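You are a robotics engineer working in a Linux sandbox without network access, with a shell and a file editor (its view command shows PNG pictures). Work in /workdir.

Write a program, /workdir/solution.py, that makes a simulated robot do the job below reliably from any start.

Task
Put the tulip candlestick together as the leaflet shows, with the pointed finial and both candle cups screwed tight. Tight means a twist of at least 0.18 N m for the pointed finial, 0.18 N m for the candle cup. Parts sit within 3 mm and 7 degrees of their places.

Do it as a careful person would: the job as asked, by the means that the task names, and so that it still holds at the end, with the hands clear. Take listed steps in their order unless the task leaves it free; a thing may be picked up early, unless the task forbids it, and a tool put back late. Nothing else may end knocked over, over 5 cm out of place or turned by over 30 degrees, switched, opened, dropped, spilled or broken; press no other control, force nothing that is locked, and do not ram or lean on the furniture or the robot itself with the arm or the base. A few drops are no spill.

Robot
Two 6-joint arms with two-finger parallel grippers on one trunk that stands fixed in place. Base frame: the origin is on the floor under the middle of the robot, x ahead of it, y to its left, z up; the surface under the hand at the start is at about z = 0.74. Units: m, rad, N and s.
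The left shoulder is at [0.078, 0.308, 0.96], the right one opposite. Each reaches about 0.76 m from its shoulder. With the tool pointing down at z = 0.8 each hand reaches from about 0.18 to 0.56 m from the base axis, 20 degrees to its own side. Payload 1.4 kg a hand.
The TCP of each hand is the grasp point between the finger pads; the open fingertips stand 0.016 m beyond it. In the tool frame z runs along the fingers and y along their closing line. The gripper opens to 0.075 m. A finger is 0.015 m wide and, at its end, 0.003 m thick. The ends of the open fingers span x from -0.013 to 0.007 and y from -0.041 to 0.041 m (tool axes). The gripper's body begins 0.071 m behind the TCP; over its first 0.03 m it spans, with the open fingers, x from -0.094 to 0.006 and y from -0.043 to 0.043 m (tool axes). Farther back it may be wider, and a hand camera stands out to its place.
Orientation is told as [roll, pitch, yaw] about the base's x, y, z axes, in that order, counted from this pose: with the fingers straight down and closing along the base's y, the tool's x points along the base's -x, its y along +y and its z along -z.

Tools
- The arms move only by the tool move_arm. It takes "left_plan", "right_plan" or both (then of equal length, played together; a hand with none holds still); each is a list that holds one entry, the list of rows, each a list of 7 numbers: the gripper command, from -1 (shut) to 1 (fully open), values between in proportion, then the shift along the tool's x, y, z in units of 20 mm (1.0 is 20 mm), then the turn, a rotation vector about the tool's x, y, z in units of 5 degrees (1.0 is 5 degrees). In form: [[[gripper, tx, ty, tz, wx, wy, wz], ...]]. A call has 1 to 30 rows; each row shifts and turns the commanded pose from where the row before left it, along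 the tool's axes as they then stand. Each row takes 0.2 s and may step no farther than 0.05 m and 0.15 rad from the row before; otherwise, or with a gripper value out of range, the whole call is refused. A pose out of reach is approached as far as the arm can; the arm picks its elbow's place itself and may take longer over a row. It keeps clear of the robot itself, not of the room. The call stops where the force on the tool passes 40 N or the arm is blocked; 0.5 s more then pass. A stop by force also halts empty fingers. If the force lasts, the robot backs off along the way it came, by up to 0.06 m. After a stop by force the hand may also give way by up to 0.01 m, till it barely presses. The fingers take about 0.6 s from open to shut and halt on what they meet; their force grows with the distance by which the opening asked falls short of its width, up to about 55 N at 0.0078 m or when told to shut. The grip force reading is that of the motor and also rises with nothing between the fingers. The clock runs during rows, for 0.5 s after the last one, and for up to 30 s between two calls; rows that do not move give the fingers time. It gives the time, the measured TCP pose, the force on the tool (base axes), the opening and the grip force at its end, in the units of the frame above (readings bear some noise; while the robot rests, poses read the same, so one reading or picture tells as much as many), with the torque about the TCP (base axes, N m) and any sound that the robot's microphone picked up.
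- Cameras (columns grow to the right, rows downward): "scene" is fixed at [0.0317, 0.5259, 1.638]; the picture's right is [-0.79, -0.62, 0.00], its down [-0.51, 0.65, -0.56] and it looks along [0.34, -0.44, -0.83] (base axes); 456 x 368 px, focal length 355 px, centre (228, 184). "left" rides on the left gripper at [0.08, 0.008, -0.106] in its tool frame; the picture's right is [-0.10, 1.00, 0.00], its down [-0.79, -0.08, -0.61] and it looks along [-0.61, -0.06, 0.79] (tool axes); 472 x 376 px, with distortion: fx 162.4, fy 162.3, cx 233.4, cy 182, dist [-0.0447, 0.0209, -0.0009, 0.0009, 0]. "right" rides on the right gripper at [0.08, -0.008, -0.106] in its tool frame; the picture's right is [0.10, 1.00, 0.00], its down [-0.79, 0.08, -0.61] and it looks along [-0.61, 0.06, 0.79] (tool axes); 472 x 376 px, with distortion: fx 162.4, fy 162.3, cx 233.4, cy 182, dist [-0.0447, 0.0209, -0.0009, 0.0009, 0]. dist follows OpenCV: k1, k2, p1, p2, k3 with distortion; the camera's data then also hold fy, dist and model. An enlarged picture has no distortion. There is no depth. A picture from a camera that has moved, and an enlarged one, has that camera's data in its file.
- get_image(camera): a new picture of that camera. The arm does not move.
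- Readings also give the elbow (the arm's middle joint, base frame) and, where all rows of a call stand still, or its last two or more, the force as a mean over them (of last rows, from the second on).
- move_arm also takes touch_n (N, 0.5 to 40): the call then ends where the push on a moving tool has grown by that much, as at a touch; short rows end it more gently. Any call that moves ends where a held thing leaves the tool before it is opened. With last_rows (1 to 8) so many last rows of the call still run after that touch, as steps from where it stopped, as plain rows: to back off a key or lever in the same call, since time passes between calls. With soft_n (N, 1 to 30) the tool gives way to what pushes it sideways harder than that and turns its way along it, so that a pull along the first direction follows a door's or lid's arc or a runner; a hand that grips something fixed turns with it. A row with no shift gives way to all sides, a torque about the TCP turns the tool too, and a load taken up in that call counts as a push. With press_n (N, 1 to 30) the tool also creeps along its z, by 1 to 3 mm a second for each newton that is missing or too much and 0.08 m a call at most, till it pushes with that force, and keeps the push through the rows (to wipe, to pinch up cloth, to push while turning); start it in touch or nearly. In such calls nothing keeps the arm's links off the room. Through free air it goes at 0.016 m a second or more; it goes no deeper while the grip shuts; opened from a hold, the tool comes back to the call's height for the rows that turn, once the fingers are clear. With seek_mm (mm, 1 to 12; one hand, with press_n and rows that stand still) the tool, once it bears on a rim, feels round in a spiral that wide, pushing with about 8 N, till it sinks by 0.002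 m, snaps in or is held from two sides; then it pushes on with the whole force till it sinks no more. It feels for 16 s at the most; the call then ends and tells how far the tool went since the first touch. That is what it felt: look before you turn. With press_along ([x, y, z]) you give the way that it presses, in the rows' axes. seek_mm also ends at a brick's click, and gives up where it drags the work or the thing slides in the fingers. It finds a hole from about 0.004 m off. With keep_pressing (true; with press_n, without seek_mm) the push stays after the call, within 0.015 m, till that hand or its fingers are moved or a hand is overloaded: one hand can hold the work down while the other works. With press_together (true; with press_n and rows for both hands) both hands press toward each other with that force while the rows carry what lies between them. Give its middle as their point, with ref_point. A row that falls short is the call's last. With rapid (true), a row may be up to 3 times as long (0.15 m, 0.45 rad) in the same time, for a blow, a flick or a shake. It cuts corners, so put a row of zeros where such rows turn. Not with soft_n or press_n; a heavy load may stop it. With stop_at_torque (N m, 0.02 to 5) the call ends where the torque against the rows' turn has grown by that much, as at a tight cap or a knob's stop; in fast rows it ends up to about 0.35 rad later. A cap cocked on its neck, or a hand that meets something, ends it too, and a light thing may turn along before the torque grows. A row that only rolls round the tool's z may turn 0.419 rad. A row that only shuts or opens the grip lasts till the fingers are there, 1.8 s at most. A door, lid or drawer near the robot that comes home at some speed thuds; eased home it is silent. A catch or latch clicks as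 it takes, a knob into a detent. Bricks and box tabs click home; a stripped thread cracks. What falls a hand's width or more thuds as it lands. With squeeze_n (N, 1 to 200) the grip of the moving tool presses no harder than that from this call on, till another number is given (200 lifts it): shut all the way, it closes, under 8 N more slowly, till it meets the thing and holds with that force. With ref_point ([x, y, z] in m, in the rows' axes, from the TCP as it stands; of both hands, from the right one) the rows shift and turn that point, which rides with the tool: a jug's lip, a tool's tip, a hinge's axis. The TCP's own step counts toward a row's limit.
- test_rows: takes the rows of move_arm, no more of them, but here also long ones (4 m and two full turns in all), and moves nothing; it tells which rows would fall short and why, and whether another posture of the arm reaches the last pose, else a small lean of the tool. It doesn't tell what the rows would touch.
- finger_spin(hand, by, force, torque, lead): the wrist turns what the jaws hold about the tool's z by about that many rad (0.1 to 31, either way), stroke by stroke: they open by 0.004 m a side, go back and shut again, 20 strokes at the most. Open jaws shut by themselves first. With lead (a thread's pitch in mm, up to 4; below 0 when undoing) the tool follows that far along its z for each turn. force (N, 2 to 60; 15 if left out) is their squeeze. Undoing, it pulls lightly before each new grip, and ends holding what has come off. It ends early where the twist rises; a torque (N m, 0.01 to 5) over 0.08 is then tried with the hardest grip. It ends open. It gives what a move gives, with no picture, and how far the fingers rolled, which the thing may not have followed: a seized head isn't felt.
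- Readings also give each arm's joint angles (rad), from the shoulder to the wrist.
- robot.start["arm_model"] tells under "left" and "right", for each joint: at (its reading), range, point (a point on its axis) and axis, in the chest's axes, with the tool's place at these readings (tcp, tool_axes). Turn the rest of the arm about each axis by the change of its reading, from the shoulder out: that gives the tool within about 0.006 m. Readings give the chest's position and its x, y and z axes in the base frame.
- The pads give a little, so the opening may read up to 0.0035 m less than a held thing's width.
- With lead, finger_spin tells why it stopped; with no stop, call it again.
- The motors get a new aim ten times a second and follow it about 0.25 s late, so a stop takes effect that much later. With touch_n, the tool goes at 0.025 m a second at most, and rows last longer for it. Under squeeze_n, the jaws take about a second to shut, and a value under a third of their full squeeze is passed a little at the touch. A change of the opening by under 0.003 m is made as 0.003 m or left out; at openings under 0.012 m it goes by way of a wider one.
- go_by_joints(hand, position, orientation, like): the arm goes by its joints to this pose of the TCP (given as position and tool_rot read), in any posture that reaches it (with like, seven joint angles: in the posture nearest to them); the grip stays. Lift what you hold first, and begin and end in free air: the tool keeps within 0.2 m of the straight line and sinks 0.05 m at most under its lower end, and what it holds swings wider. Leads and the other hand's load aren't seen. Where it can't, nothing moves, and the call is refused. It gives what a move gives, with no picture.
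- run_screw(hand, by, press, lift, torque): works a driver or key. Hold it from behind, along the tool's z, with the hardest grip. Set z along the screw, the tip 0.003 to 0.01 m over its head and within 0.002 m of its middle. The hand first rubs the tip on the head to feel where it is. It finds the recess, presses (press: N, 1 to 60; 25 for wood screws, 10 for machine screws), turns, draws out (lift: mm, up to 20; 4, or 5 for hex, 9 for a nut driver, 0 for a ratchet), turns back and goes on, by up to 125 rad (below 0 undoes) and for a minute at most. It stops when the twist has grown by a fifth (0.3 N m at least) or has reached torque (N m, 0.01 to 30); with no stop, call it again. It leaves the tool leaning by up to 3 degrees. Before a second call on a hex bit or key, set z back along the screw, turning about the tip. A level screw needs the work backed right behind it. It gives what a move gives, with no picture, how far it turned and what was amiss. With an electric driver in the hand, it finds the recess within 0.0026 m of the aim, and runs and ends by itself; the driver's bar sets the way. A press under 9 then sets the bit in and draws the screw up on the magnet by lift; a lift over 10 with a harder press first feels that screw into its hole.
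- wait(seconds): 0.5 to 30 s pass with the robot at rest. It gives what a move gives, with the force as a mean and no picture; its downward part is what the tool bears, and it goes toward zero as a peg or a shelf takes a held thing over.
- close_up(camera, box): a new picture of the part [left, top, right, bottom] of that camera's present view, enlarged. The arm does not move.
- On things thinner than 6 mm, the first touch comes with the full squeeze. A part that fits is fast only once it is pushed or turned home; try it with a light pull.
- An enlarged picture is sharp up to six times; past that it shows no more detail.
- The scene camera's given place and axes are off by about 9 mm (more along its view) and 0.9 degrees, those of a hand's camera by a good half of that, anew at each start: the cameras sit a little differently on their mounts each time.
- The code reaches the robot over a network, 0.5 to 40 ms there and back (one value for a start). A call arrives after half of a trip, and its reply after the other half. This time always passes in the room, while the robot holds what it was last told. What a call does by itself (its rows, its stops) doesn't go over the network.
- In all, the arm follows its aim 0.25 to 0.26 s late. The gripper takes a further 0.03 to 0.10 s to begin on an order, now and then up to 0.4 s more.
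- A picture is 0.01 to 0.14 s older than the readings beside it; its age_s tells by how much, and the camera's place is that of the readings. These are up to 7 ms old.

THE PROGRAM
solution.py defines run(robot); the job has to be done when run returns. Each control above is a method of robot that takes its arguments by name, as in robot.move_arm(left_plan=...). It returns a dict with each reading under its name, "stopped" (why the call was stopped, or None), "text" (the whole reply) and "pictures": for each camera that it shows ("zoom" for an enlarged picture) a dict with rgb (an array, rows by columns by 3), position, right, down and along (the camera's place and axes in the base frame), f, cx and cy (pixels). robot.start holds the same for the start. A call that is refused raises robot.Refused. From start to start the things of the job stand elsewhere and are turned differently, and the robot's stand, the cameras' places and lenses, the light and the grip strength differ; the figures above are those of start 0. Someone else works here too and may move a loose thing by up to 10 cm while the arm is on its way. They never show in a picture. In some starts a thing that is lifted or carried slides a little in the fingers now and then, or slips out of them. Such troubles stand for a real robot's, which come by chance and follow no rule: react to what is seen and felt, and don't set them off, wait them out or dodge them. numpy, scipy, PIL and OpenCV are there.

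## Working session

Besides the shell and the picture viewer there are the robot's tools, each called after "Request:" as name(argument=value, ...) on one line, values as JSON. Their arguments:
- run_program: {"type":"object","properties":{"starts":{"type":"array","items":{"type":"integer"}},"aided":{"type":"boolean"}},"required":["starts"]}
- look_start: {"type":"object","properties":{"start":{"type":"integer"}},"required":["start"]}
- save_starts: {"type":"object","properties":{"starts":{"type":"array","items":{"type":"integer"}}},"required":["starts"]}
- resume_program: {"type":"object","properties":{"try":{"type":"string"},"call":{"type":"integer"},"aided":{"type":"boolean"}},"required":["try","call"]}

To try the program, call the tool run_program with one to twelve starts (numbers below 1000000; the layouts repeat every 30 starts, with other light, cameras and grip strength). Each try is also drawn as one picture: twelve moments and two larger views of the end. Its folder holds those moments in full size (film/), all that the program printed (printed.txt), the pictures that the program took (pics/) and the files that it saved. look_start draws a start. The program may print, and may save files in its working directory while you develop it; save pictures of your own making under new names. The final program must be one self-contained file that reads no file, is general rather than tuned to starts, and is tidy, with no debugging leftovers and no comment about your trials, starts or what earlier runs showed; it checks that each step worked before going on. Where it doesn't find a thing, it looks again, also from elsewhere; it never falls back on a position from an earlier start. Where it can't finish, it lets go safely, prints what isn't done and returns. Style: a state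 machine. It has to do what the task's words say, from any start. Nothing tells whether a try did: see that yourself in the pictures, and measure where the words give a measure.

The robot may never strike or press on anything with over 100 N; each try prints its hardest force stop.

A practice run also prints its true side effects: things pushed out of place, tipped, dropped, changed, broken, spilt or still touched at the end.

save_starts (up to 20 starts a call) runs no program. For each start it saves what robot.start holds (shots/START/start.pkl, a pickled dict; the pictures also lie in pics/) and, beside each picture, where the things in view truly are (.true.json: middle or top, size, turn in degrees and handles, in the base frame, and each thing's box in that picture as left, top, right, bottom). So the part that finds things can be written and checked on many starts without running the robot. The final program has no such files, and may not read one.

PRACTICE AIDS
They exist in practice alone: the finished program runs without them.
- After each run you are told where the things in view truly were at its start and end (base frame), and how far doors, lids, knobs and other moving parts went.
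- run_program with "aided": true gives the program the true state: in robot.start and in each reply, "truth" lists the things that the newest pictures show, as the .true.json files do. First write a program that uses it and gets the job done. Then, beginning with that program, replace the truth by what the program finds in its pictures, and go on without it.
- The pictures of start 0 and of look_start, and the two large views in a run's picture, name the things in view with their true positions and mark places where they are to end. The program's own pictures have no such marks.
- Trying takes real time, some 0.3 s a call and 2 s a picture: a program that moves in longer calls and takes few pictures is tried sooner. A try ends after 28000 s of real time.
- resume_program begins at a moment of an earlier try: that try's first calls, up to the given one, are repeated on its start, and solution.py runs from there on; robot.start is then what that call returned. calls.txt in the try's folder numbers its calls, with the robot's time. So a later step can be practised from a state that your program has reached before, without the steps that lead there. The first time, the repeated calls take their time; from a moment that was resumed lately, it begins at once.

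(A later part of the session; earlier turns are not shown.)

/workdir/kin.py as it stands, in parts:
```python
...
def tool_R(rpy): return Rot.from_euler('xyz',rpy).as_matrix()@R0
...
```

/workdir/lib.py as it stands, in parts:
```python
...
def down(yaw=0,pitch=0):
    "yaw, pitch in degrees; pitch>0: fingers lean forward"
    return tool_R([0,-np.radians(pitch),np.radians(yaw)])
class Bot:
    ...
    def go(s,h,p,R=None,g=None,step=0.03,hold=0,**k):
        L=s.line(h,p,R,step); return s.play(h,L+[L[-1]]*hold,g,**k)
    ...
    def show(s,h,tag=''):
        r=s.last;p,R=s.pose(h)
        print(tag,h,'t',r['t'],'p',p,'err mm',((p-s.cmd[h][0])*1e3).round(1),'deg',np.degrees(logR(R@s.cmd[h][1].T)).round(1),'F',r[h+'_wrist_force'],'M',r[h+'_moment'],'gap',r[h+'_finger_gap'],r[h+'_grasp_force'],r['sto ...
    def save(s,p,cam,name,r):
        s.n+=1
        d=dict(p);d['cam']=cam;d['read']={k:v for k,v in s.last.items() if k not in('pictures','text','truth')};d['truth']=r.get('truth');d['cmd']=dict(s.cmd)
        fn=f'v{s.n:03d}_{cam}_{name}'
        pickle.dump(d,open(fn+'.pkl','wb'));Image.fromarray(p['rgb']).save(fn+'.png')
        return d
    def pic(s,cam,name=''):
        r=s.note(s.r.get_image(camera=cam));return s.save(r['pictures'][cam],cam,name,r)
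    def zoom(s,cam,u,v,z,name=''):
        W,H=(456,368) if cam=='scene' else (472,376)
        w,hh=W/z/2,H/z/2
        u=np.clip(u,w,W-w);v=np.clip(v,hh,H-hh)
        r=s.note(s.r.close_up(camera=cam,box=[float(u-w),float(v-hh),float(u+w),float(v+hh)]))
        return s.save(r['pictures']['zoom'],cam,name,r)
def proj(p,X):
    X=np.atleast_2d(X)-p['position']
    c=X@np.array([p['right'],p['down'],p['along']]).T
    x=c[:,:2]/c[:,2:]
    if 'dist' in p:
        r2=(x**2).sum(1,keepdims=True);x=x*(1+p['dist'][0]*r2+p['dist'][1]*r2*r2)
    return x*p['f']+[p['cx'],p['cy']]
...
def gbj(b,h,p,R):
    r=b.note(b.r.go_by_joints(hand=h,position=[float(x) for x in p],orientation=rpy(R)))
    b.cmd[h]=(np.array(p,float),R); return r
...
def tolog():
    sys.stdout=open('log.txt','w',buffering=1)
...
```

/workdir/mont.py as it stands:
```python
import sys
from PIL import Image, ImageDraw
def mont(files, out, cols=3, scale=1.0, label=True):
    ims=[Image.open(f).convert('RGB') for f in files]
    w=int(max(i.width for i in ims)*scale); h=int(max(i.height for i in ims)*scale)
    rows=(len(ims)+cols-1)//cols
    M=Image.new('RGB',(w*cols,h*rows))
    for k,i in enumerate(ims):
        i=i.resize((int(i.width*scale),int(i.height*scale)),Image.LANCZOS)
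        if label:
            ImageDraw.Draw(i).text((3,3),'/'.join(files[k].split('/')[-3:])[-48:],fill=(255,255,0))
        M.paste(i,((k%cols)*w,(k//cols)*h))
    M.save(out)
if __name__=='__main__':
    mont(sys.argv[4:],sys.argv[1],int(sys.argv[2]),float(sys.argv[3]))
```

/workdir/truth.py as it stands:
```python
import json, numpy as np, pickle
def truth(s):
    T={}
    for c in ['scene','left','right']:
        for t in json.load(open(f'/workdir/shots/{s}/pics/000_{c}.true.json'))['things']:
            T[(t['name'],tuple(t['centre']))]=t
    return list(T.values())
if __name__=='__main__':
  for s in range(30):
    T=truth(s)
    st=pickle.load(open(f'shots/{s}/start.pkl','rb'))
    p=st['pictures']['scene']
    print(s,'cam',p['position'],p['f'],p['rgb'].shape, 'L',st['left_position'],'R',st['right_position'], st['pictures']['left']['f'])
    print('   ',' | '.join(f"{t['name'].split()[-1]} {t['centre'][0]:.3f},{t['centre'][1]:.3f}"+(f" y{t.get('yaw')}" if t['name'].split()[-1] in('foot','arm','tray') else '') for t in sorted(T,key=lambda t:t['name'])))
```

View /workdir/tmp/a.png

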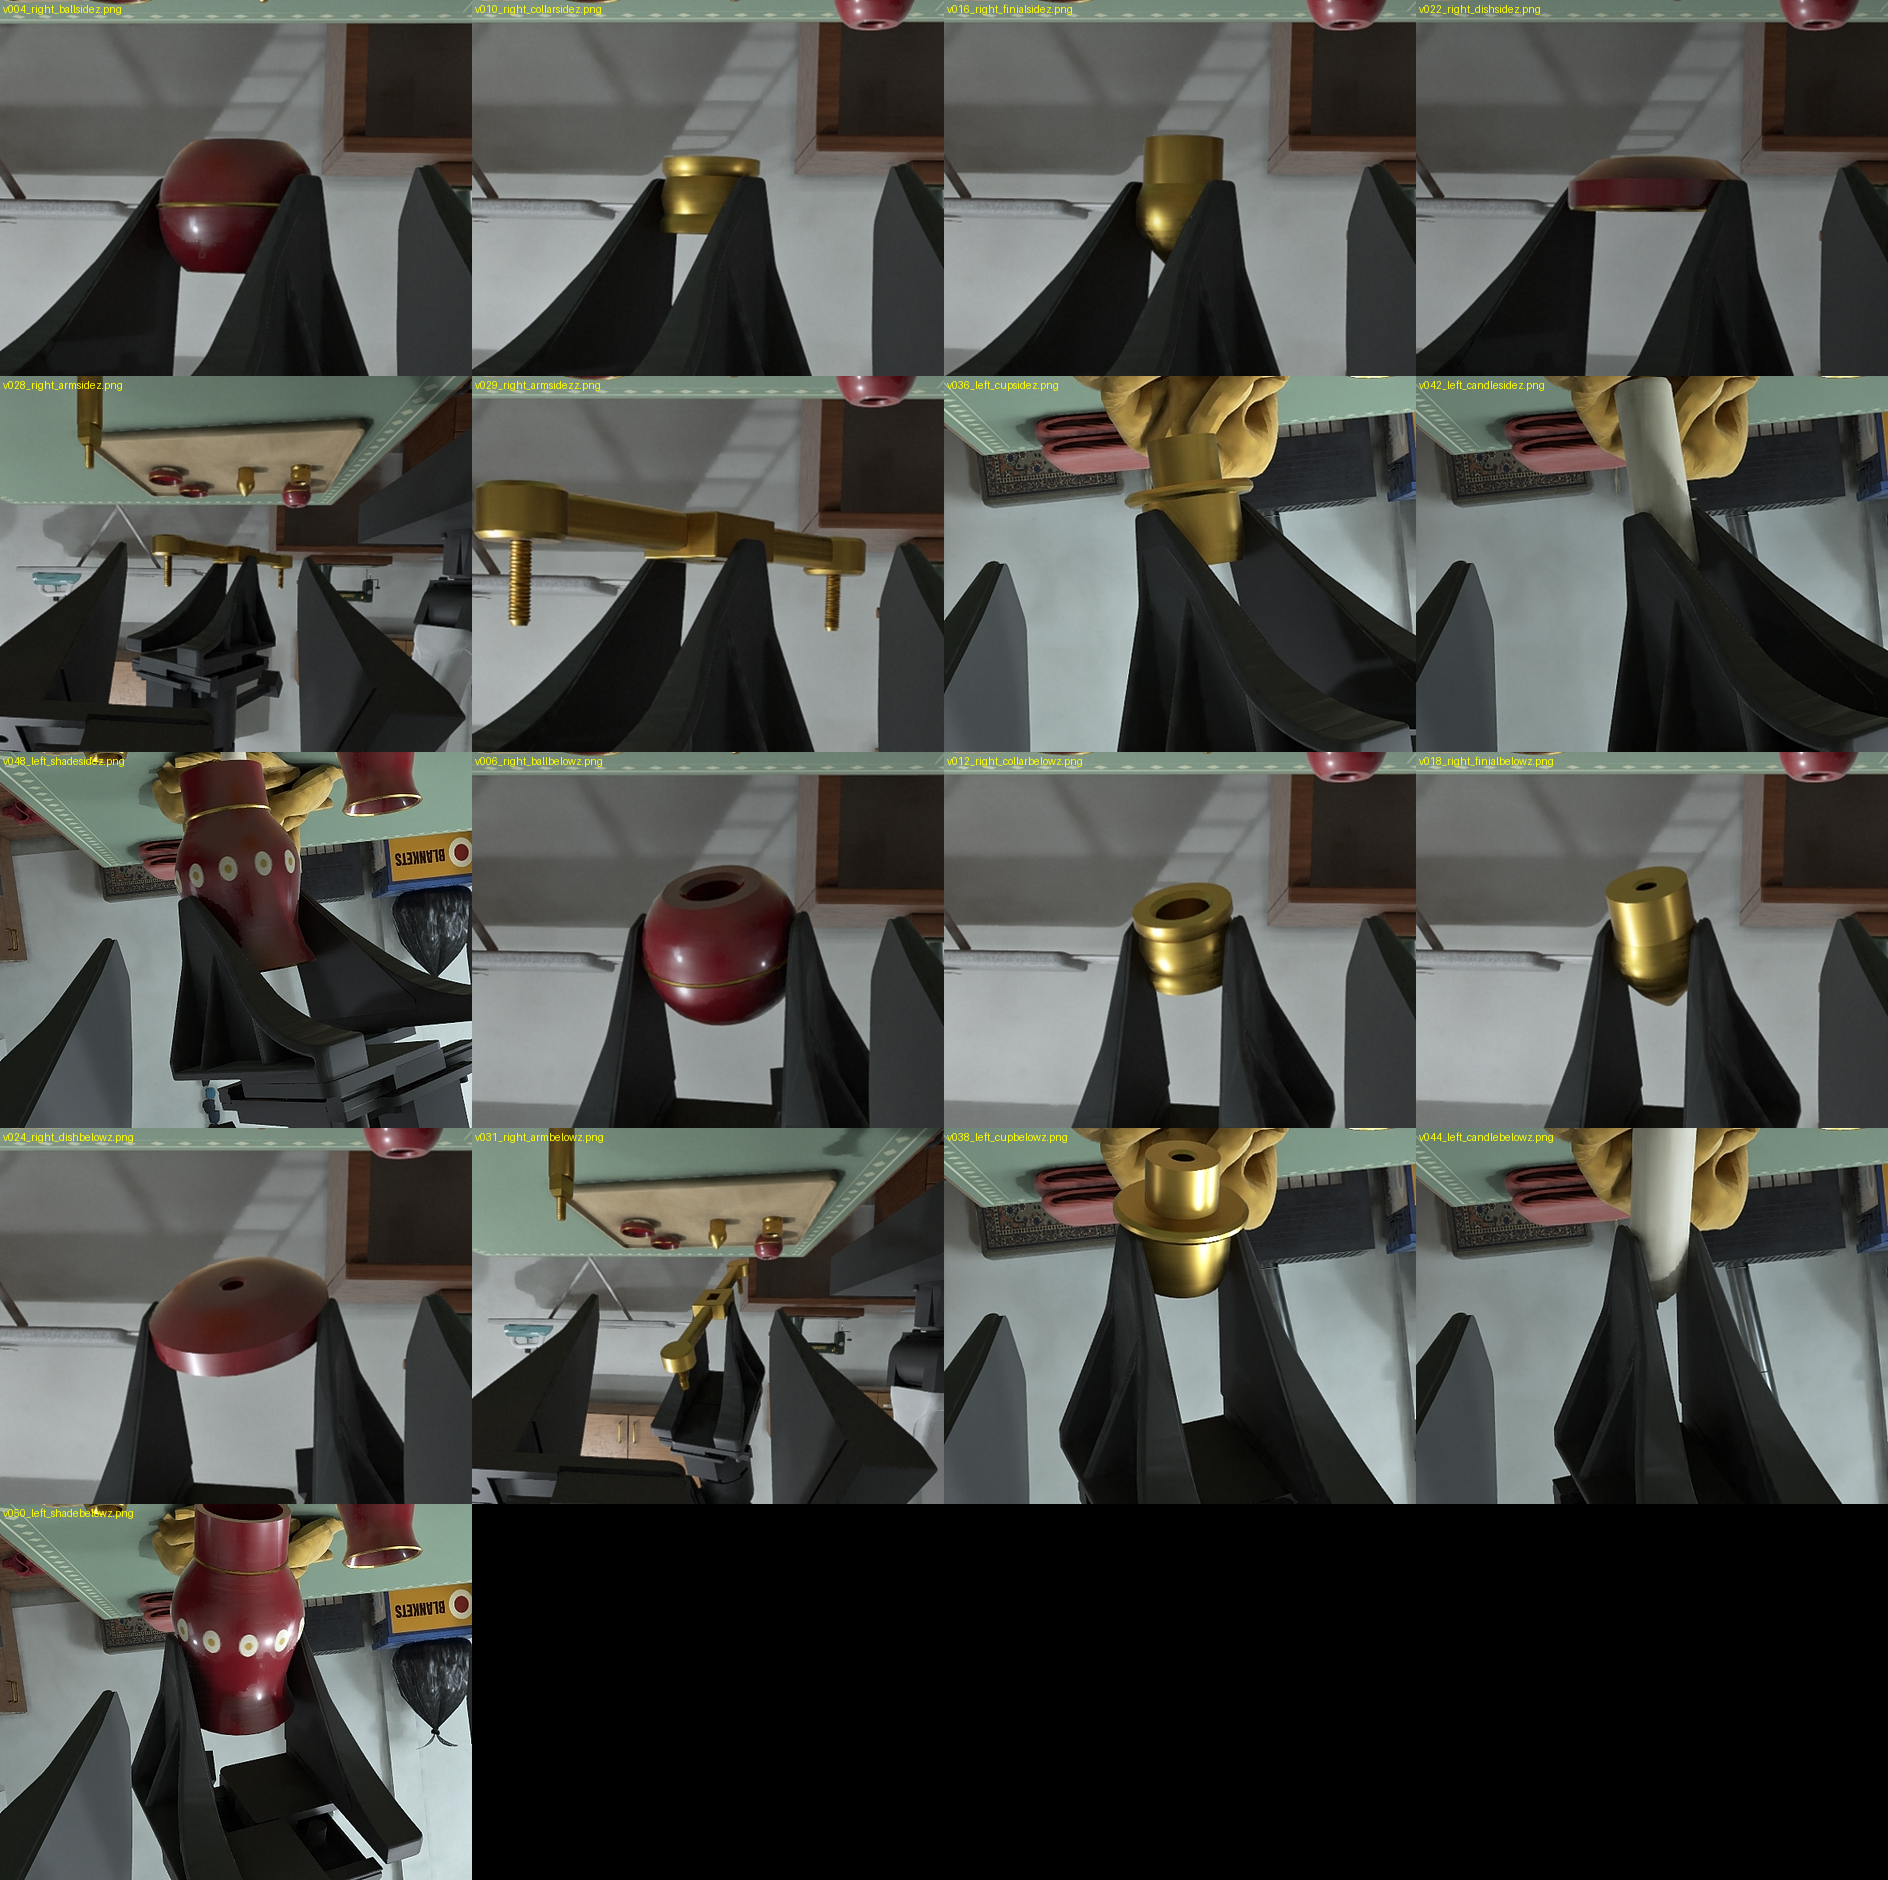

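```bash
cd /workdir; cat > grid.py <<'EOF'
import cv2, numpy as np, sys, glob
from PIL import Image, ImageDraw
def crop(fn,box,s):
    im=Image.open(glob.glob(fn)[0]).convert('RGB').crop(box)
    a=np.asarray(im).astype(float)/255; im=Image.fromarray((a**0.75*255).astype(np.uint8))
    im=im.resize((im.width*s,im.height*s),Image.BICUBIC); d=ImageDraw.Draw(im)
    for x in range((box[0]+9)//10*10,box[2],10):
        for y in range((box[1]+9)//10*10,box[3],10):
            X,Y=(x-box[0])*s,(y-box[1])*s; d.ellipse([X-1,Y-1,X+1,Y+1],fill=(0,255,255))
        if x%20==0: d.text(((x-box[0])*s-8,0),str(x),fill=(255,255,255))
    for y in range((box[1]+19)//20*20,box[3],20): d.text((0,(y-box[1])*s-5),str(y),fill=(255,255,255))
    return im
def sheet(L,out,W=1900):
    x=y=h=0;P=[]
    for im in L:
        if x+im.width>W: x=0;y+=h;h=0
        P.append((x,y));x+=im.width;h=max(h,im.height)
    M=Image.new('RGB',(W,y+h))
    for im,p in zip(L,P): M.paste(im,p)
    M.save(out)
if __name__=='__main__':
    d='runs/008_start0/'
    sheet([crop(d+'v004*.png',(150,130,320,280),4),crop(d+'v010*.png',(180,145,300,245),5),crop(d+'v016*.png',(180,125,300,275),4),
       crop(d+'v022*.png',(140,145,330,225),4),crop(d+'v036*.png',(170,45,320,200),4),crop(d+'v048*.png',(165,0,345,230),3),
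       crop(d+'v029*.png',(0,90,410,265),3)],'tmp/a.png')
EOF
python3 grid.py; python3 - <<'EOF'
import pickle,glob,numpy as np
for f in sorted(glob.glob('/workdir/runs/008_start0/*sidez*.pkl')):
    d=pickle.load(open(f,'rb')); n=f.split('_')[-1].split('side')[0]
    t=max([t for t in d['truth'] if t['name'].endswith(n)],key=lambda t:t['centre'][2])
    v=np.array(t['centre'])-d['position']; print(n,d['f'],d['cx'],d['cy'],v,'px/mm',d['f']/(v@d['along'])/1e3)
EOF
```

```text
ball 967.1 149.8 295.9 [ 0.015   0.3021 -0.0158] px/mm 3.234921605917976
collar 969.2 152.7 295.1 [ 0.0156  0.3043 -0.0184] px/mm 3.2200780839033674
finial 967.7 155.3 295.4 [ 0.015   0.3024 -0.0154] px/mm 3.2330684535843024
dish 967.7 157.4 296.4 [ 0.0153  0.3033 -0.0235] px/mm 3.2313555758698387
arm 349.5 208.0 228.2 [ 0.0163  0.3022 -0.0187] px/mm 1.169102732218173
arm 968.2 158.6 298.2 [ 0.0163  0.3023 -0.0187] px/mm 3.2376283439413984
cup 966.4 321.4 294.0 [ 0.0162 -0.3149 -0.0268] px/mm 3.1089810787424423
candle 966.4 316.3 293.5 [ 0.0172 -0.3149 -0.0316] px/mm 3.1114753328810147
shade 641.7 288.7 258.2 [ 0.0166 -0.313  -0.0385] px/mm 2.083176021134449
```

View /workdir/tmp/a.png

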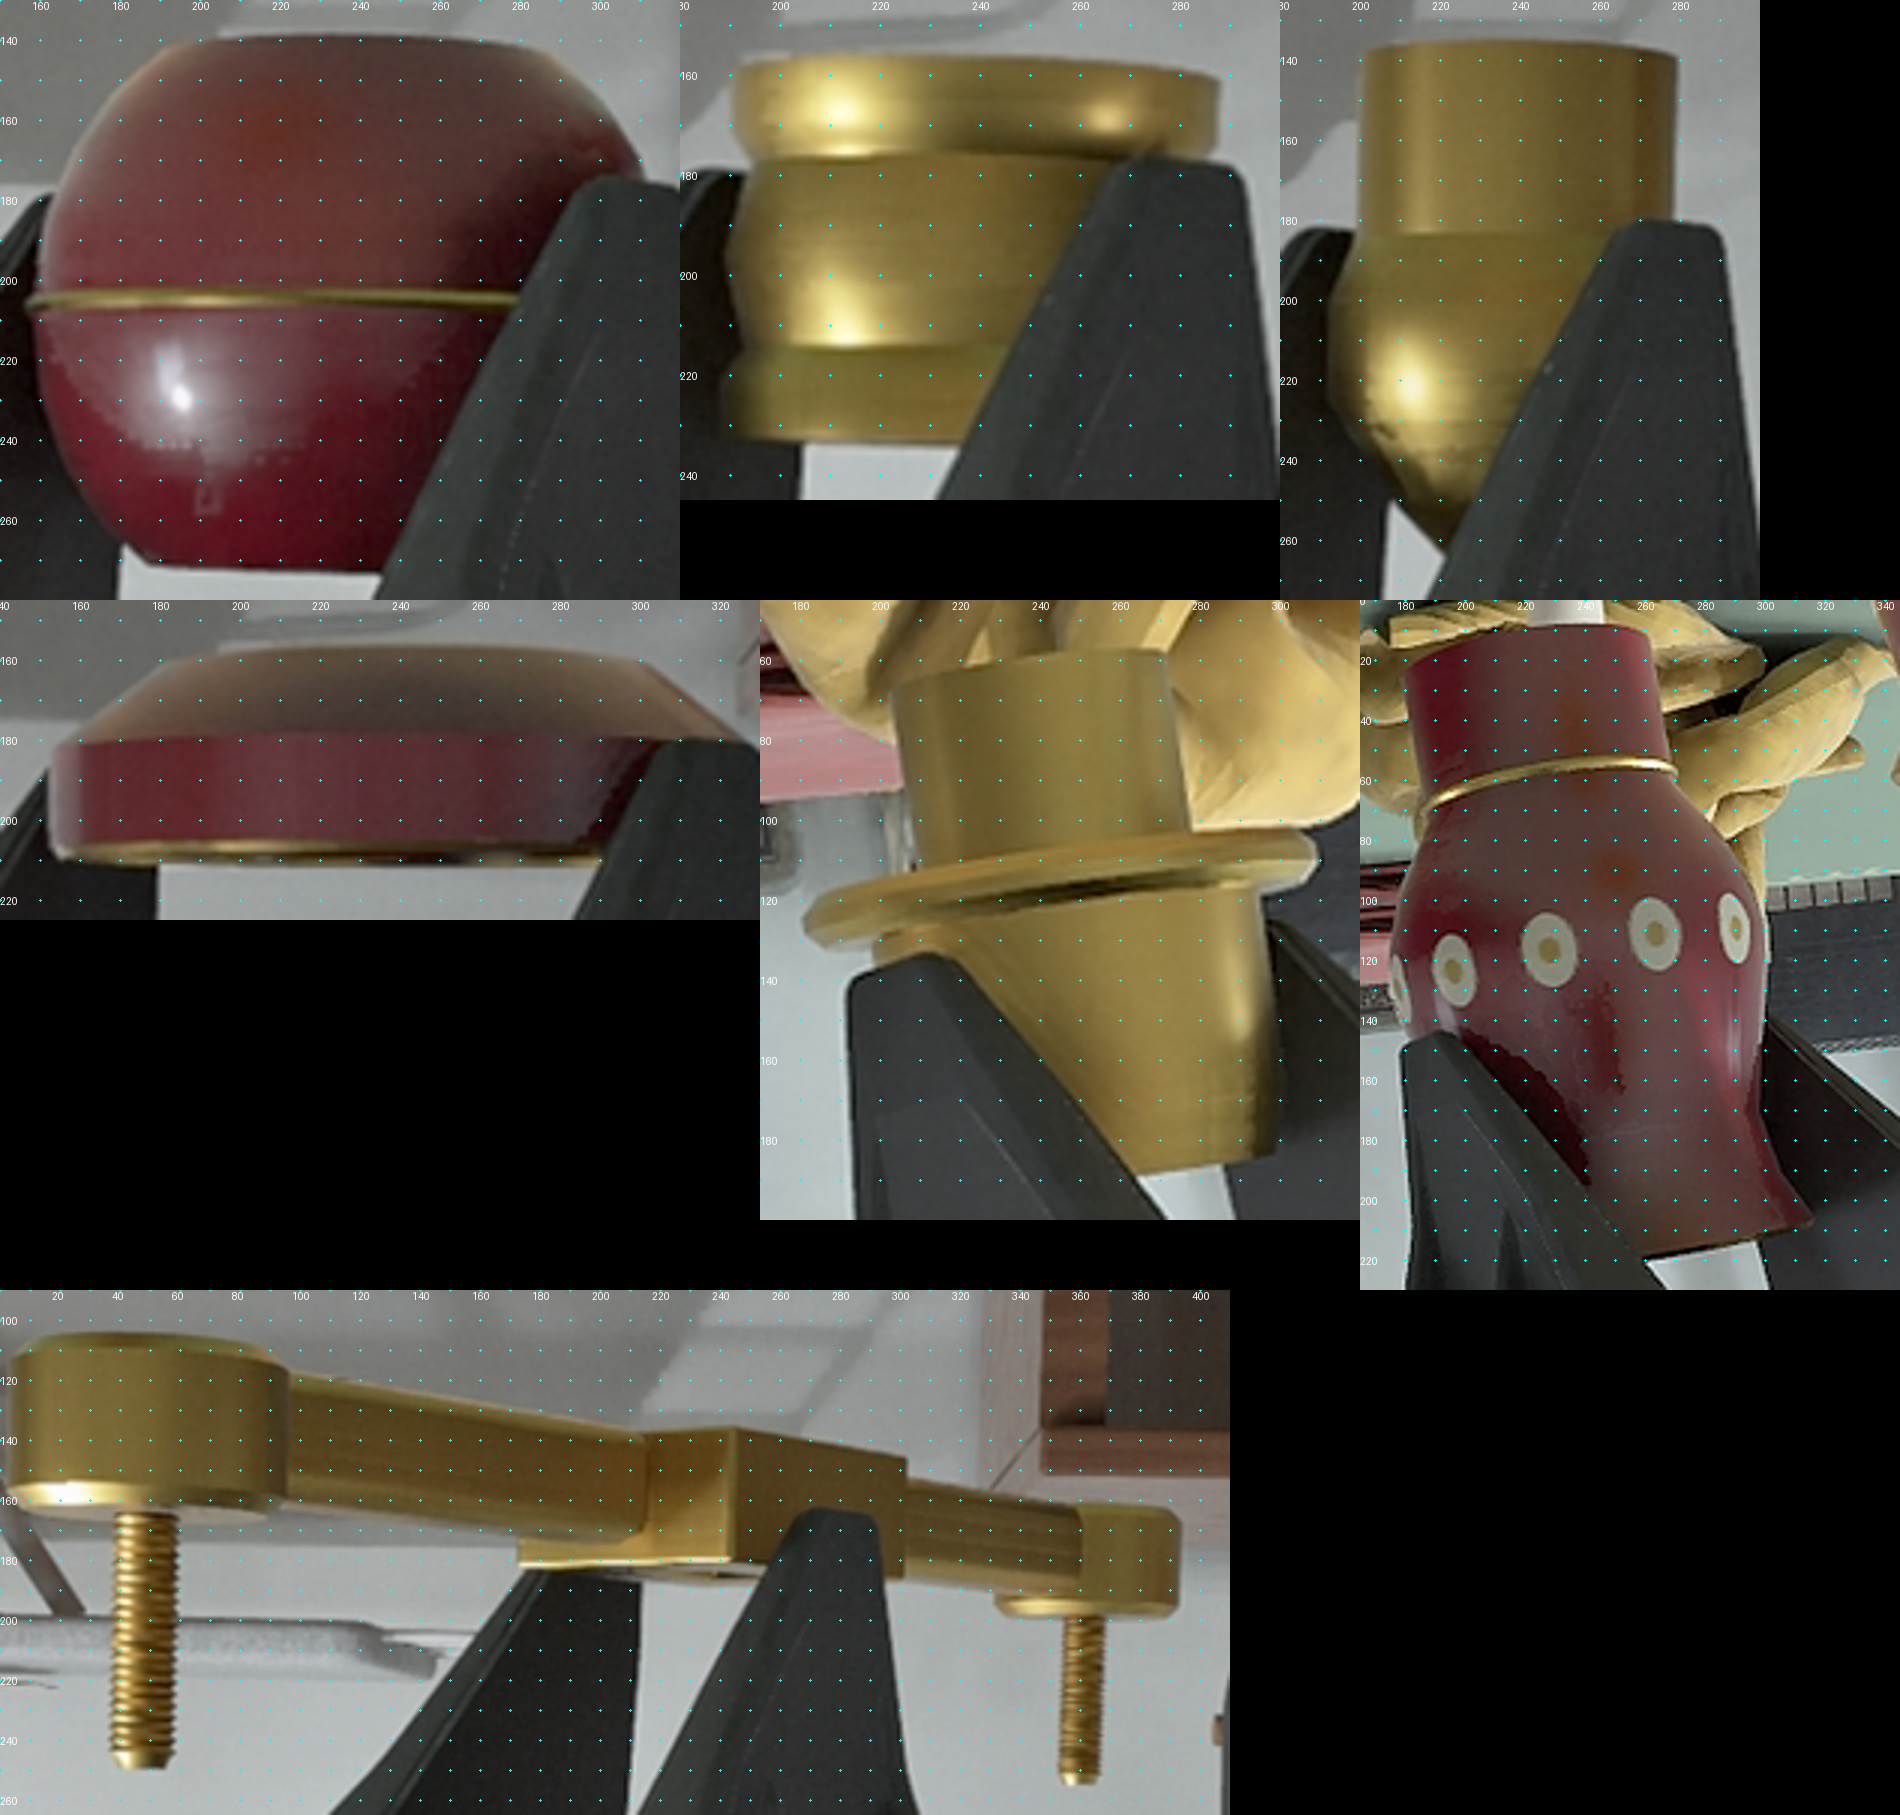

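```bash
cd /workdir; cat > vis.py <<'EOF'
import cv2
import numpy as np
from scipy.spatial import ConvexHull
from scipy.spatial.transform import Rotation

MM = 0.001
UP = np.array([0.0, 0.0, 1.0])


def unit(v):
    v = np.asarray(v, float)
    return v / np.maximum(np.linalg.norm(v, axis=-1, keepdims=True), 1e-12)


def turn(vector):
    return Rotation.from_rotvec(vector).as_matrix()


def turn_of(matrix):
    return Rotation.from_matrix(matrix).as_rotvec()


def pose(position=(0, 0, 0), axes=np.eye(3)):
    T = np.eye(4)
    T[:3, :3], T[:3, 3] = axes, position
    return T


def inv(T):
    return pose(-T[:3, :3].T @ T[:3, 3], T[:3, :3].T)


def apply(T, points):
    return np.asarray(points, float) @ T[:3, :3].T + T[:3, 3]


class Lathe:
    """A turned solid. The profile (r, z in mm) runs out along the bottom, up the outside and back in."""

    def __init__(self, profile, lines=(), at=(0, 0, 0), spacing=1.0):
        self.at = np.array(at, float) * MM
        self.a = np.array(profile, float) * MM
        self.b = np.roll(self.a, -1, axis=0)
        along = unit(self.b - self.a)
        self.n = np.stack([along[:, 1], -along[:, 0]], 1)
        self.spacing = spacing * MM
        rows = []
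        for j, (r, z) in enumerate(self.a):
            if r > 0:
                count = int(max(12, 2 * np.pi * r / self.spacing))
                angle = np.arange(count) * 2 * np.pi / count
                out = np.stack([np.cos(angle), np.sin(angle), 0 * angle], 1)
                sharp = self.n[j - 1] @ self.n[j] < 0.8 or j in lines
                rows.append(np.hstack([self.at + r * out + z * UP, np.cross(UP, out),
                                       self.n[j - 1, 0] * out + self.n[j - 1, 1] * UP,
                                       self.n[j, 0] * out + self.n[j, 1] * UP, np.full((count, 1), sharp),
                                       np.full((count, 1), j)]))
        self.edges = np.vstack(rows)

    def flanks(self, eye):
        eye = eye - self.at
        far, bearing = max(np.hypot(*eye[:2]), 1e-6), np.arctan2(eye[1], eye[0])
        rows = [np.zeros((0, 14))]
        for j, (a, b, n) in enumerate(zip(self.a, self.b, self.n)):
            if n[0] < 0.05:
                continue
            cosine = (n[0] * a[0] - n[1] * (eye[2] - a[1])) / (n[0] * far)
            if abs(cosine) >= 1:
                continue
            count = max(1, round(np.linalg.norm(b - a) / self.spacing))
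            share = (np.arange(count)[:, None] + 0.5) / count
            rz = a + share * (b - a)
            for angle in bearing + np.arccos(cosine) * np.array([-1, 1]):
                out = np.array([np.cos(angle), np.sin(angle), 0])
                normal = n[0] * out + n[1] * UP
                rest = np.r_[n[0] * UP - n[1] * out, normal, normal, 1]
                rows.append(np.hstack([self.at + rz[:, :1] * out + rz[:, 1:] * UP, np.tile(rest, (count, 1)), j + share]))
        return np.vstack(rows)

    def hides(self, points, eye):
        p, d = points - self.at, eye - points
        (nr, nz), c = self.n.T, (self.n * self.a).sum(1)
        k0, k1 = c - nz * p[:, 2:], -nz * d[:, 2:]
        dd, pd, pp = [(u[:, :2] * v[:, :2]).sum(1)[:, None] for u, v in ((d, d), (p, d), (p, p))]
        A, B, C = nr ** 2 * dd - k1 ** 2, nr ** 2 * pd - k0 * k1, nr ** 2 * pp - k0 ** 2
        disc = np.where(nr == 0, 0, B ** 2 - A * C)
        A = np.where(np.abs(A) < 1e-15, 1e-15, A)
        low, high = np.minimum(self.a, self.b) - 1e-6, np.maximum(self.a, self.b) + 1e-6
        hidden = np.zeros(len(p), bool)
        for sign in (-1, 1):
            t = (-B + sign * np.sqrt(np.abs(disc))) / A
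            r, z = np.sqrt(np.abs(pp + 2 * pd * t + dd * t * t)), p[:, 2:] + t * d[:, 2:]
            hidden |= ((disc >= 0) & (t > 0) & (t < 1) & (r > low[:, 0]) & (r < high[:, 0])
                       & (z > low[:, 1]) & (z < high[:, 1])).any(1)
        return hidden


class Block:
    """A convex solid given by its corners (mm); `drawn` adds closed lines on faces as (normal, corners)."""

    def __init__(self, corners, drawn=(), spacing=1.0):
        corners = np.array(corners, float) * MM
        hull = ConvexHull(corners)
        self.planes = np.unique(hull.equations.round(9), axis=0)
        lines = []
        for i, face in enumerate(hull.simplices):
            for k, j in enumerate(hull.neighbors[i]):
                n1, n2 = hull.equations[i, :3], hull.equations[j, :3]
                if j > i and n1 @ n2 < 0.9999:
                    lines.append((*corners[np.delete(face, k)], n1, n2, n1 @ n2 < 0.9))
        for normal, loop in drawn:
            loop = np.array(loop, float) * MM
            lines += [(a, b, normal, normal, True) for a, b in zip(loop, np.roll(loop, -1, axis=0))]
        rows = []
        for a, b, n1, n2, sharp in lines:
            count = max(1, round(np.linalg.norm(b - a) / (spacing * MM)))
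            share = (np.arange(count)[:, None] + 0.5) / count
            rows.append(np.hstack([a + share * (b - a), np.tile(np.r_[unit(b - a), n1, n2, sharp, -1], (count, 1))]))
        self.edges = np.vstack(rows)

    def flanks(self, eye):
        return np.zeros((0, 14))

    def hides(self, points, eye):
        height = points @ self.planes[:, :3].T + self.planes[:, 3]
        rate = (eye - points) @ self.planes[:, :3].T
        t = -height / np.where(np.abs(rate) < 1e-12, 1e-12, rate)
        enter = np.where(rate < 0, t, 0).max(1).clip(0)
        leave = np.where(rate >= 0, t, 1).min(1).clip(None, 1)
        return enter < leave


class Shape:
    """Solids at their poses in one rigid frame."""

    def __init__(self, *members):
        self.members = [m if isinstance(m, tuple) else (m, np.eye(4)) for m in members]

    def placed(self, T):
        return [(solid, T @ place) for solid, place in self.members]

    def hides(self, points, eye):
        hidden = np.zeros(len(points), bool)
        for solid, place in self.members:
            back = inv(place)
            hidden[~hidden] = solid.hides(apply(back, points[~hidden]), apply(back, eye))
        return hidden

    def outline(self, eye, most=600):
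        """Visible edge points as rows: point, tangent, outward normal, whether a silhouette."""
        found = []
        for k, (solid, place) in enumerate(self.members):
            local = apply(inv(place), eye)
            fixed, flanks = solid.edges, solid.flanks(local)
            front = [((local - fixed[:, :3]) * fixed[:, i:i + 3]).sum(1) > 0 for i in (6, 9)]
            rim = front[0] != front[1]
            keep = rim | (front[0] & (fixed[:, 12] > 0))
            rows, rim = np.vstack([fixed[keep], flanks]), np.r_[rim[keep], np.ones(len(flanks))]
            axes = place[:3, :3].T
            found.append(np.column_stack([apply(place, rows[:, :3]), rows[:, 3:6] @ axes,
                                          unit(rows[:, 6:9] + rows[:, 9:12]) @ axes, rim, rows[:, 13], np.full(len(rows), k)]))
        rows = np.vstack(found)
        if len(rows) > 2 * most:
            rows = rows[np.linspace(0, len(rows) - 1, 2 * most).astype(int)]
        probe = rows[:, :3] + 0.15 * MM * rows[:, 6:9] + 0.3 * MM * unit(eye - rows[:, :3])
        return rows[~self.hides(probe, eye)]


class Picture:
    """A picture without distortion, with its colour gradients."""
    OPPONENT = np.array([[0.33, 0.34, 0.33], [1.0, -1.0, 0.0], [0.5, 0.5, -1.0]], np.float32)

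    def __init__(self, data):
        self.f, self.centre = data['f'], np.array([data['cx'], data['cy']]) - 0.5
        self.rgb = np.asarray(data['rgb'])
        if 'dist' in data:
            K = np.array([[self.f, 0, self.centre[0]], [0, data['fy'], self.centre[1]], [0, 0, 1]])
            plain = K.copy()
            plain[1, 1] = self.f
            self.rgb = cv2.undistort(self.rgb, K, np.array(data['dist'], float), None, plain)
        self.size = np.array(self.rgb.shape[1::-1])
        colour = cv2.GaussianBlur(self.rgb.astype(np.float32) @ self.OPPONENT.T, (0, 0), 0.9)
        self.gx = cv2.Sobel(colour, cv2.CV_32F, 1, 0, scale=0.125)
        self.gy = cv2.Sobel(colour, cv2.CV_32F, 0, 1, scale=0.125)

    def project(self, points):
        return points[..., :2] / np.maximum(points[..., 2:], 1e-3) * self.f + self.centre

    def inside(self, uv, margin=3):
        return ((uv > margin) & (uv < self.size - 1 - margin)).all(-1)

    @staticmethod
    def sample(image, uv):
        uv = uv.astype(np.float32)
        return cv2.remap(image, uv[..., 0], uv[..., 1], cv2.INTER_LINEAR)

    def edges_across(self, uv, normal, reach, keep=4):
        """For each point the strongest edges along its normal: offsets in pixels and strengths."""
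        steps = np.arange(-reach - 1, reach + 2)
        where = uv[:, None] + steps[None, :, None] * normal[:, None]
        gx, gy = self.sample(self.gx, where), self.sample(self.gy, where)
        nx, ny = normal[:, None, None, 0], normal[:, None, None, 1]
        across = np.linalg.norm(gx * nx + gy * ny, axis=2)
        along = np.linalg.norm(gy * nx - gx * ny, axis=2)
        before, here, after = across[:, :-2], across[:, 1:-1], across[:, 2:]
        strength = np.where((here >= before) & (here > after), here - 2 * along[:, 1:-1], 0).clip(0)
        offset = steps[1:-1] + 0.5 * (after - before) / np.maximum(2 * here - before - after, 1e-6)
        best = np.argsort(-strength, axis=1)[:, :keep]
        return np.take_along_axis(offset, best, 1).clip(-reach - 1, reach + 1), np.take_along_axis(strength, best, 1)


def seen_edges(shape, T, pictures, blockers=None, most=600):
    """Per picture: visible edge rows of the shape (pose T in the camera), their pixels, normals and motion."""
    back = inv(T)
    rows = shape.outline(back[:3, 3], most)
    X = apply(T, rows[:, :3])
    keep = X[:, 2] > 0.02
    if blockers is not None:
        keep &= ~blockers.hides(X * 0.995, np.zeros(3))
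    rows, X = rows[keep], X[keep]
    left = np.ones(len(X), bool)
    result = []
    for picture in sorted(pictures, key=lambda p: -p.f):
        uv = picture.project(X)
        use = left & picture.inside(uv)
        left &= ~use
        if use.sum() < 3:
            continue
        x, uv = X[use], uv[use]
        plane = np.cross(x, rows[use, 3:6] @ T[:3, :3].T)
        plane *= np.where((plane * (rows[use, 6:9] @ T[:3, :3].T)).sum(1) < 0, -1, 1)[:, None]
        plane /= np.maximum(np.linalg.norm(plane[:, :2], axis=1, keepdims=True), 1e-12)
        pull = plane * picture.f / x[:, 2:] @ T[:3, :3]
        result.append((picture, rows[use], uv, plane[:, :2], pull))
    return result


def nudged(T, step):
    return T @ pose(step[:3], turn(step[3:]))


def fit(shape, T, pictures, sigma, blockers=None, reaches=(12, 6, 3), prior=None):
    """Aligns the shape's edges with the pictures. sigma: spread of the prior, in the shape's own axes."""
    prior = T if prior is None else prior
    weight = 1 / np.array(sigma, float) ** 2
    support, H = 0.0, np.diag(weight)
    for reach in reaches:
        seen = seen_edges(shape, T, pictures, blockers)
        if not seen:
            return T, 0.0, H
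        J = np.vstack([np.hstack([pull, np.cross(rows[:, :3], pull)]) for _, rows, _, _, pull in seen])
        found = [picture.edges_across(uv, normal, reach) for picture, _, uv, normal, _ in seen]
        offset, strength = np.vstack([f[0] for f in found]), np.vstack([f[1] for f in found])
        quality = strength ** 2 / (strength ** 2 + 9)
        apart = inv(T) @ prior
        home = np.r_[apart[:3, 3], turn_of(apart[:3, :3])]
        step = np.zeros(6)
        for width in np.geomspace(reach / 2, max(0.7, reach / 6), 8):
            miss = offset - (J @ step)[:, None]
            like = quality * np.exp(-0.5 * (miss / width) ** 2)
            like /= like.sum(1, keepdims=True) + 0.3
            w = like.sum(1) / (width ** 2 * 8)
            H = (J.T * w) @ J + np.diag(weight)
            step += np.linalg.solve(H, J.T @ (like * miss).sum(1) / (width ** 2 * 8) + weight * (home - step))
        T = nudged(T, step)
        support = (quality * np.exp(-0.5 * ((offset - (J @ step)[:, None]) / 1.0) ** 2)).max(1).mean()
    return T, support, H


def slide(shape, T, picture, reach, blockers=None, shrink=2):
    """The best sideways shift of the shape's outline within `reach` pixels: new pose and score."""
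    seen = seen_edges(shape, T, [picture], blockers, most=200)
    if not seen:
        return T, 0.0
    _, rows, uv, normal, _ = seen[0]
    maps = picture.__dict__.setdefault('maps', {})
    if shrink not in maps:
        stack = []
        for angle in np.arange(8) * np.pi / 8:
            c, s = np.float32(np.cos(angle)), np.float32(np.sin(angle))
            strength = (np.linalg.norm(picture.gx * c + picture.gy * s, axis=2)
                        - 1.5 * np.linalg.norm(picture.gy * c - picture.gx * s, axis=2)).clip(0)
            quality = cv2.dilate(strength ** 2 / (strength ** 2 + 16), np.ones((shrink + 1, shrink + 1)))
            quality = cv2.GaussianBlur(quality, (0, 0), 0.6 * shrink)
            stack.append((quality - 0.7 * cv2.blur(quality, (8 * shrink + 1,) * 2))[::shrink, ::shrink])
        maps[shrink] = np.array(stack)
    n = int(reach / shrink) + 1
    stack = np.pad(maps[shrink], ((0, 0), (n, n + 1), (n, n + 1)))
    bins = np.round(np.arctan2(normal[:, 1], normal[:, 0]) / np.pi * 8).astype(int) % 8
    total = np.zeros((2 * n + 1, 2 * n + 1), np.float32)
    for b, (u, v) in zip(bins, np.round(uv / shrink).astype(int)):
        total += stack[b, v:v + 2 * n + 1, u:u + 2 * n + 1]
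    v, u = np.unravel_index(total.argmax(), total.shape)
    middle = apply(T, rows[:, :3].mean(0))
    shift = np.r_[(np.array([u, v]) - n) * shrink * middle[2] / picture.f, 0]
    return pose(shift) @ T, total.max() / len(uv)
EOF
cat > dv.py <<'EOF'
import pickle,glob,sys
from vis import *
from kin import tool_R
from PIL import Image, ImageDraw
from grid import sheet
np.set_printoptions(precision=4,suppress=True,linewidth=170)
def load(pat):
    f=sorted(glob.glob(pat))[0]; d=pickle.load(open(f,'rb')); P=Picture(d); P.d=d; P.name=f.split('/')[-1][:-4]
    u,_,v=np.linalg.svd(np.array([d['right'],d['down'],d['along']]).T)
    P.T=pose(d['position'],u@v); return P
def overlay(P,items,s=2,crop=True,blockers=None,text=''):
    im=Image.fromarray(P.rgb).resize((P.rgb.shape[1]*s,P.rgb.shape[0]*s),Image.BICUBIC); d=ImageDraw.Draw(im); U=[]
    for k,(sh,T) in enumerate(items):
        for _,rows,uv,n,_ in seen_edges(sh,T,[P],blockers):
            for u,v in (uv+0.5)*s: d.rectangle([u-0.5,v-0.5,u+0.5,v+0.5],fill=[(0,255,255),(0,255,0),(255,0,255)][k%3])
            U.append(uv)
    if crop and U:
        U=np.vstack(U)*s; im=im.crop((max(0,U[:,0].min()-25),max(0,U[:,1].min()-25),min(im.width,U[:,0].max()+25),min(im.height,U[:,1].max()+25)))
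    ImageDraw.Draw(im).text((2,2),getattr(P,'name','')[:22]+' '+text,fill=(255,255,0))
    return im
def truthpose(P,name,h,pick=None):
    c=[t for t in P.d['truth'] if t['name'].endswith(name)]
    def off(t):
        uv=P.project(apply(inv(P.T),t['centre'])); return np.linalg.norm(uv-P.size/2)
    t=min(c,key=off)
    R=turn([0,0,np.radians(t['yaw'])])
    if t['tilt']>8:
        o='left' if P.d['cam']=='right' else 'right'
        z=-tool_R(P.d['read'][o+'_tool_rot'])[:,2]; ax=np.cross(UP,z); R=turn(unit(ax)*np.arcsin(np.linalg.norm(ax)))@R
    return pose(np.array(t['centre'])-R@[0,0,h/2],R)
EOF
cat > solution.py <<'EOF'
import sys; sys.path.insert(0,'/workdir')
from lib import *
from truth import truth
def run(robot):
    tolog()
    b=Bot(robot); T=truth(robot_start)
    def pos(n,i=0): return np.array([t for t in T if t['name'].endswith(n)][i]['centre'])
    def view(h,name,yaw,pitch,back,size,side=0.025,i=0,dz=0):
        c=pos(name,i)+[0,0,dz]; R=down(yaw,pitch); p=c+R@np.array([side,0,-back])
        try:
            if b.pose(h)[0][2]<0.9: b.go(h,b.cmd[h][0]+[0,0,0.07])
            gbj(b,h,p+[0,0,0.05],R); b.go(h,p,R,hold=2)
        except Exception as e:
            print(name,yaw,pitch,e); return
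        b.show(h,name); P=b.pic(h,name); shoot(h,name,P,c,size)
    def shoot(h,name,P,c,size,tag='z'):
        u,v=proj(P,c)[0]; z=np.clip(300/(162*size/np.linalg.norm(c-P['position'])),1.5,6); b.zoom(h,u,v,z,name+tag)
    for yaw,pitch in ((0,-12),(20,10),(-50,30),(-75,42)):
        for name,size in (('ball',0.07),('collar',0.045),('finial',0.05),('dish',0.07),('arm',0.17)):
            view('left',name,yaw if name!='arm' else yaw*1.2,pitch,0.06 if pitch<35 else 0.1,size,0.025 if pitch<35 else 0.01)
            if name=='arm':
                P=b.pic('left'); shoot('left','arm',P,pos('arm'),0.04,'hub'); shoot('left','arm',P,pos('arm')-[0.085,0,0],0.04,'end')
    for yaw,pitch in ((-35,0),(-60,20),(-10,35),(-35,48),(-80,45),(20,30)):
        view('left','foot',yaw,pitch,0.13,0.2,0.035)
        P=b.pic('left'); shoot('left','foot',P,pos('foot')+[0,0,0.035],0.04,'key'); shoot('left','foot',P,pos('foot')-[0,0,0.03],0.09,'base')
    gbj(b,'left',[0.3,0.35,0.95],down())
    for yaw,pitch in ((0,-12),(20,10),(60,30),(80,42)):
        for name,size in (('cup',0.06),('candle',0.07),('shade',0.12)):
            view('right',name,yaw,pitch,0.10,size,0.025 if pitch<35 else 0.01,i=1 if pitch>20 else 0)
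robot_start=28
EOF
```

```text
(no output)
```

Request:
run_program(starts=[28], aided=true)

```text
start 28: the program ran to its end; ended at 118 s after 182 calls; force stops 0; side effects: none; picture: runs/009_start28/film.png
truly, at the start (base frame, m): candlestick foot middle [0.51, 0.044, 0.8], turned -69.0 degrees; red glass ball middle [0.298, 0.457, 0.767], turned -86.0 degrees; brass collar middle [0.304, 0.379, 0.758], turned -86.0 degrees; candlestick arm middle [0.425, 0.289, 0.764], turned 4.0 degrees; drip dish middle [0.488, 0.471, 0.754], turned -86.0 degrees; short candle middle [0.418, -0.217, 0.778], turned -92.0 degrees; tulip shade middle [0.523, -0.221, 0.792], turned -92.0 degrees; drip dish middle [0.523, 0.39, 0.754], turned -86.0 degrees; short candle middle [0.414, -0.329, 0.778], turned -92.0 degrees; tulip shade middle [0.519, -0.333, 0.792], turned -92.0 degrees; pointed finial middle [0.388, 0.385, 0.768], turned -86.0 degrees; candle cup middle [0.328, -0.214, 0.766], turned -92.0 degrees; candle cup middle [0.324, -0.325, 0.766], turned -92.0 degrees; right candlestick tray middle [0.436, -0.274, 0.747], turned -92.0 degrees; left candlestick tray middle [0.419, 0.377, 0.747], turned -86.0 degrees; yellow t-shirt middle [0.451, -0.559, 0.773], its own corners (two of the hem, then the upper outer ends) [[0.387, -0.554, 0.741], [0.425, -0.564, 0.741], [0.476, -0.652, 0.741], [0.401, -0.48, 0.741]], the middle of its top edge [0.548, -0.575, 0.741], 22% lying open
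truly, at the end (base frame, m): candlestick foot middle [0.51, 0.044, 0.8], turned -69.0 degrees; red glass ball middle [0.298, 0.457, 0.767], turned -86.0 degrees; brass collar middle [0.304, 0.379, 0.758], turned -86.0 degrees; candlestick arm middle [0.425, 0.289, 0.764], turned 4.0 degrees; drip dish middle [0.488, 0.471, 0.754], turned -86.0 degrees; short candle middle [0.418, -0.217, 0.778], turned -92.0 degrees; tulip shade middle [0.523, -0.221, 0.792], turned -92.0 degrees; drip dish middle [0.523, 0.39, 0.754], turned -86.0 degrees; short candle middle [0.414, -0.329, 0.778], turned -92.0 degrees; tulip shade middle [0.519, -0.333, 0.792], turned -92.0 degrees; pointed finial middle [0.388, 0.385, 0.768], turned -86.0 degrees; candle cup middle [0.328, -0.214, 0.766], turned -92.0 degrees; candle cup middle [0.324, -0.325, 0.766], turned -92.0 degrees; right candlestick tray middle [0.436, -0.274, 0.747], turned -92.0 degrees; yellow t-shirt middle [0.451, -0.559, 0.773], its own corners (two of the hem, then the upper outer ends) [[0.387, -0.554, 0.741], [0.425, -0.564, 0.741], [0.476, -0.652, 0.741], [0.401, -0.48, 0.741]], the middle of its top edge [0.548, -0.575, 0.741], 22% lying open; left candlestick tray middle [0.419, 0.377, 0.747], turned -86.0 degrees
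```

```bash
cd /workdir; d=$(ls -d runs/* | tail -1); grep -v "err mm" $d/log.txt | cut -c1-190; cd $d; python3 ../../mont.py ../../tmp/a.png 8 0.5 *z.png *hub.png *end.png *key.png *base.png
```

```text
dish 0 -12 it found no way there; nothing moved
ball -75 42 it found no way there; nothing moved
collar -75 42 it found no way there; nothing moved
finial -75 42 it found no way there; nothing moved
dish -75 42 it found no way there; nothing moved
foot -35 0 it found no way there; nothing moved
candle 0 -12 it found no way there; nothing moved
shade 0 -12 it found no way there; nothing moved
cup 80 42 it found no way there; nothing moved
shade 80 42 it found no way there; nothing moved
```

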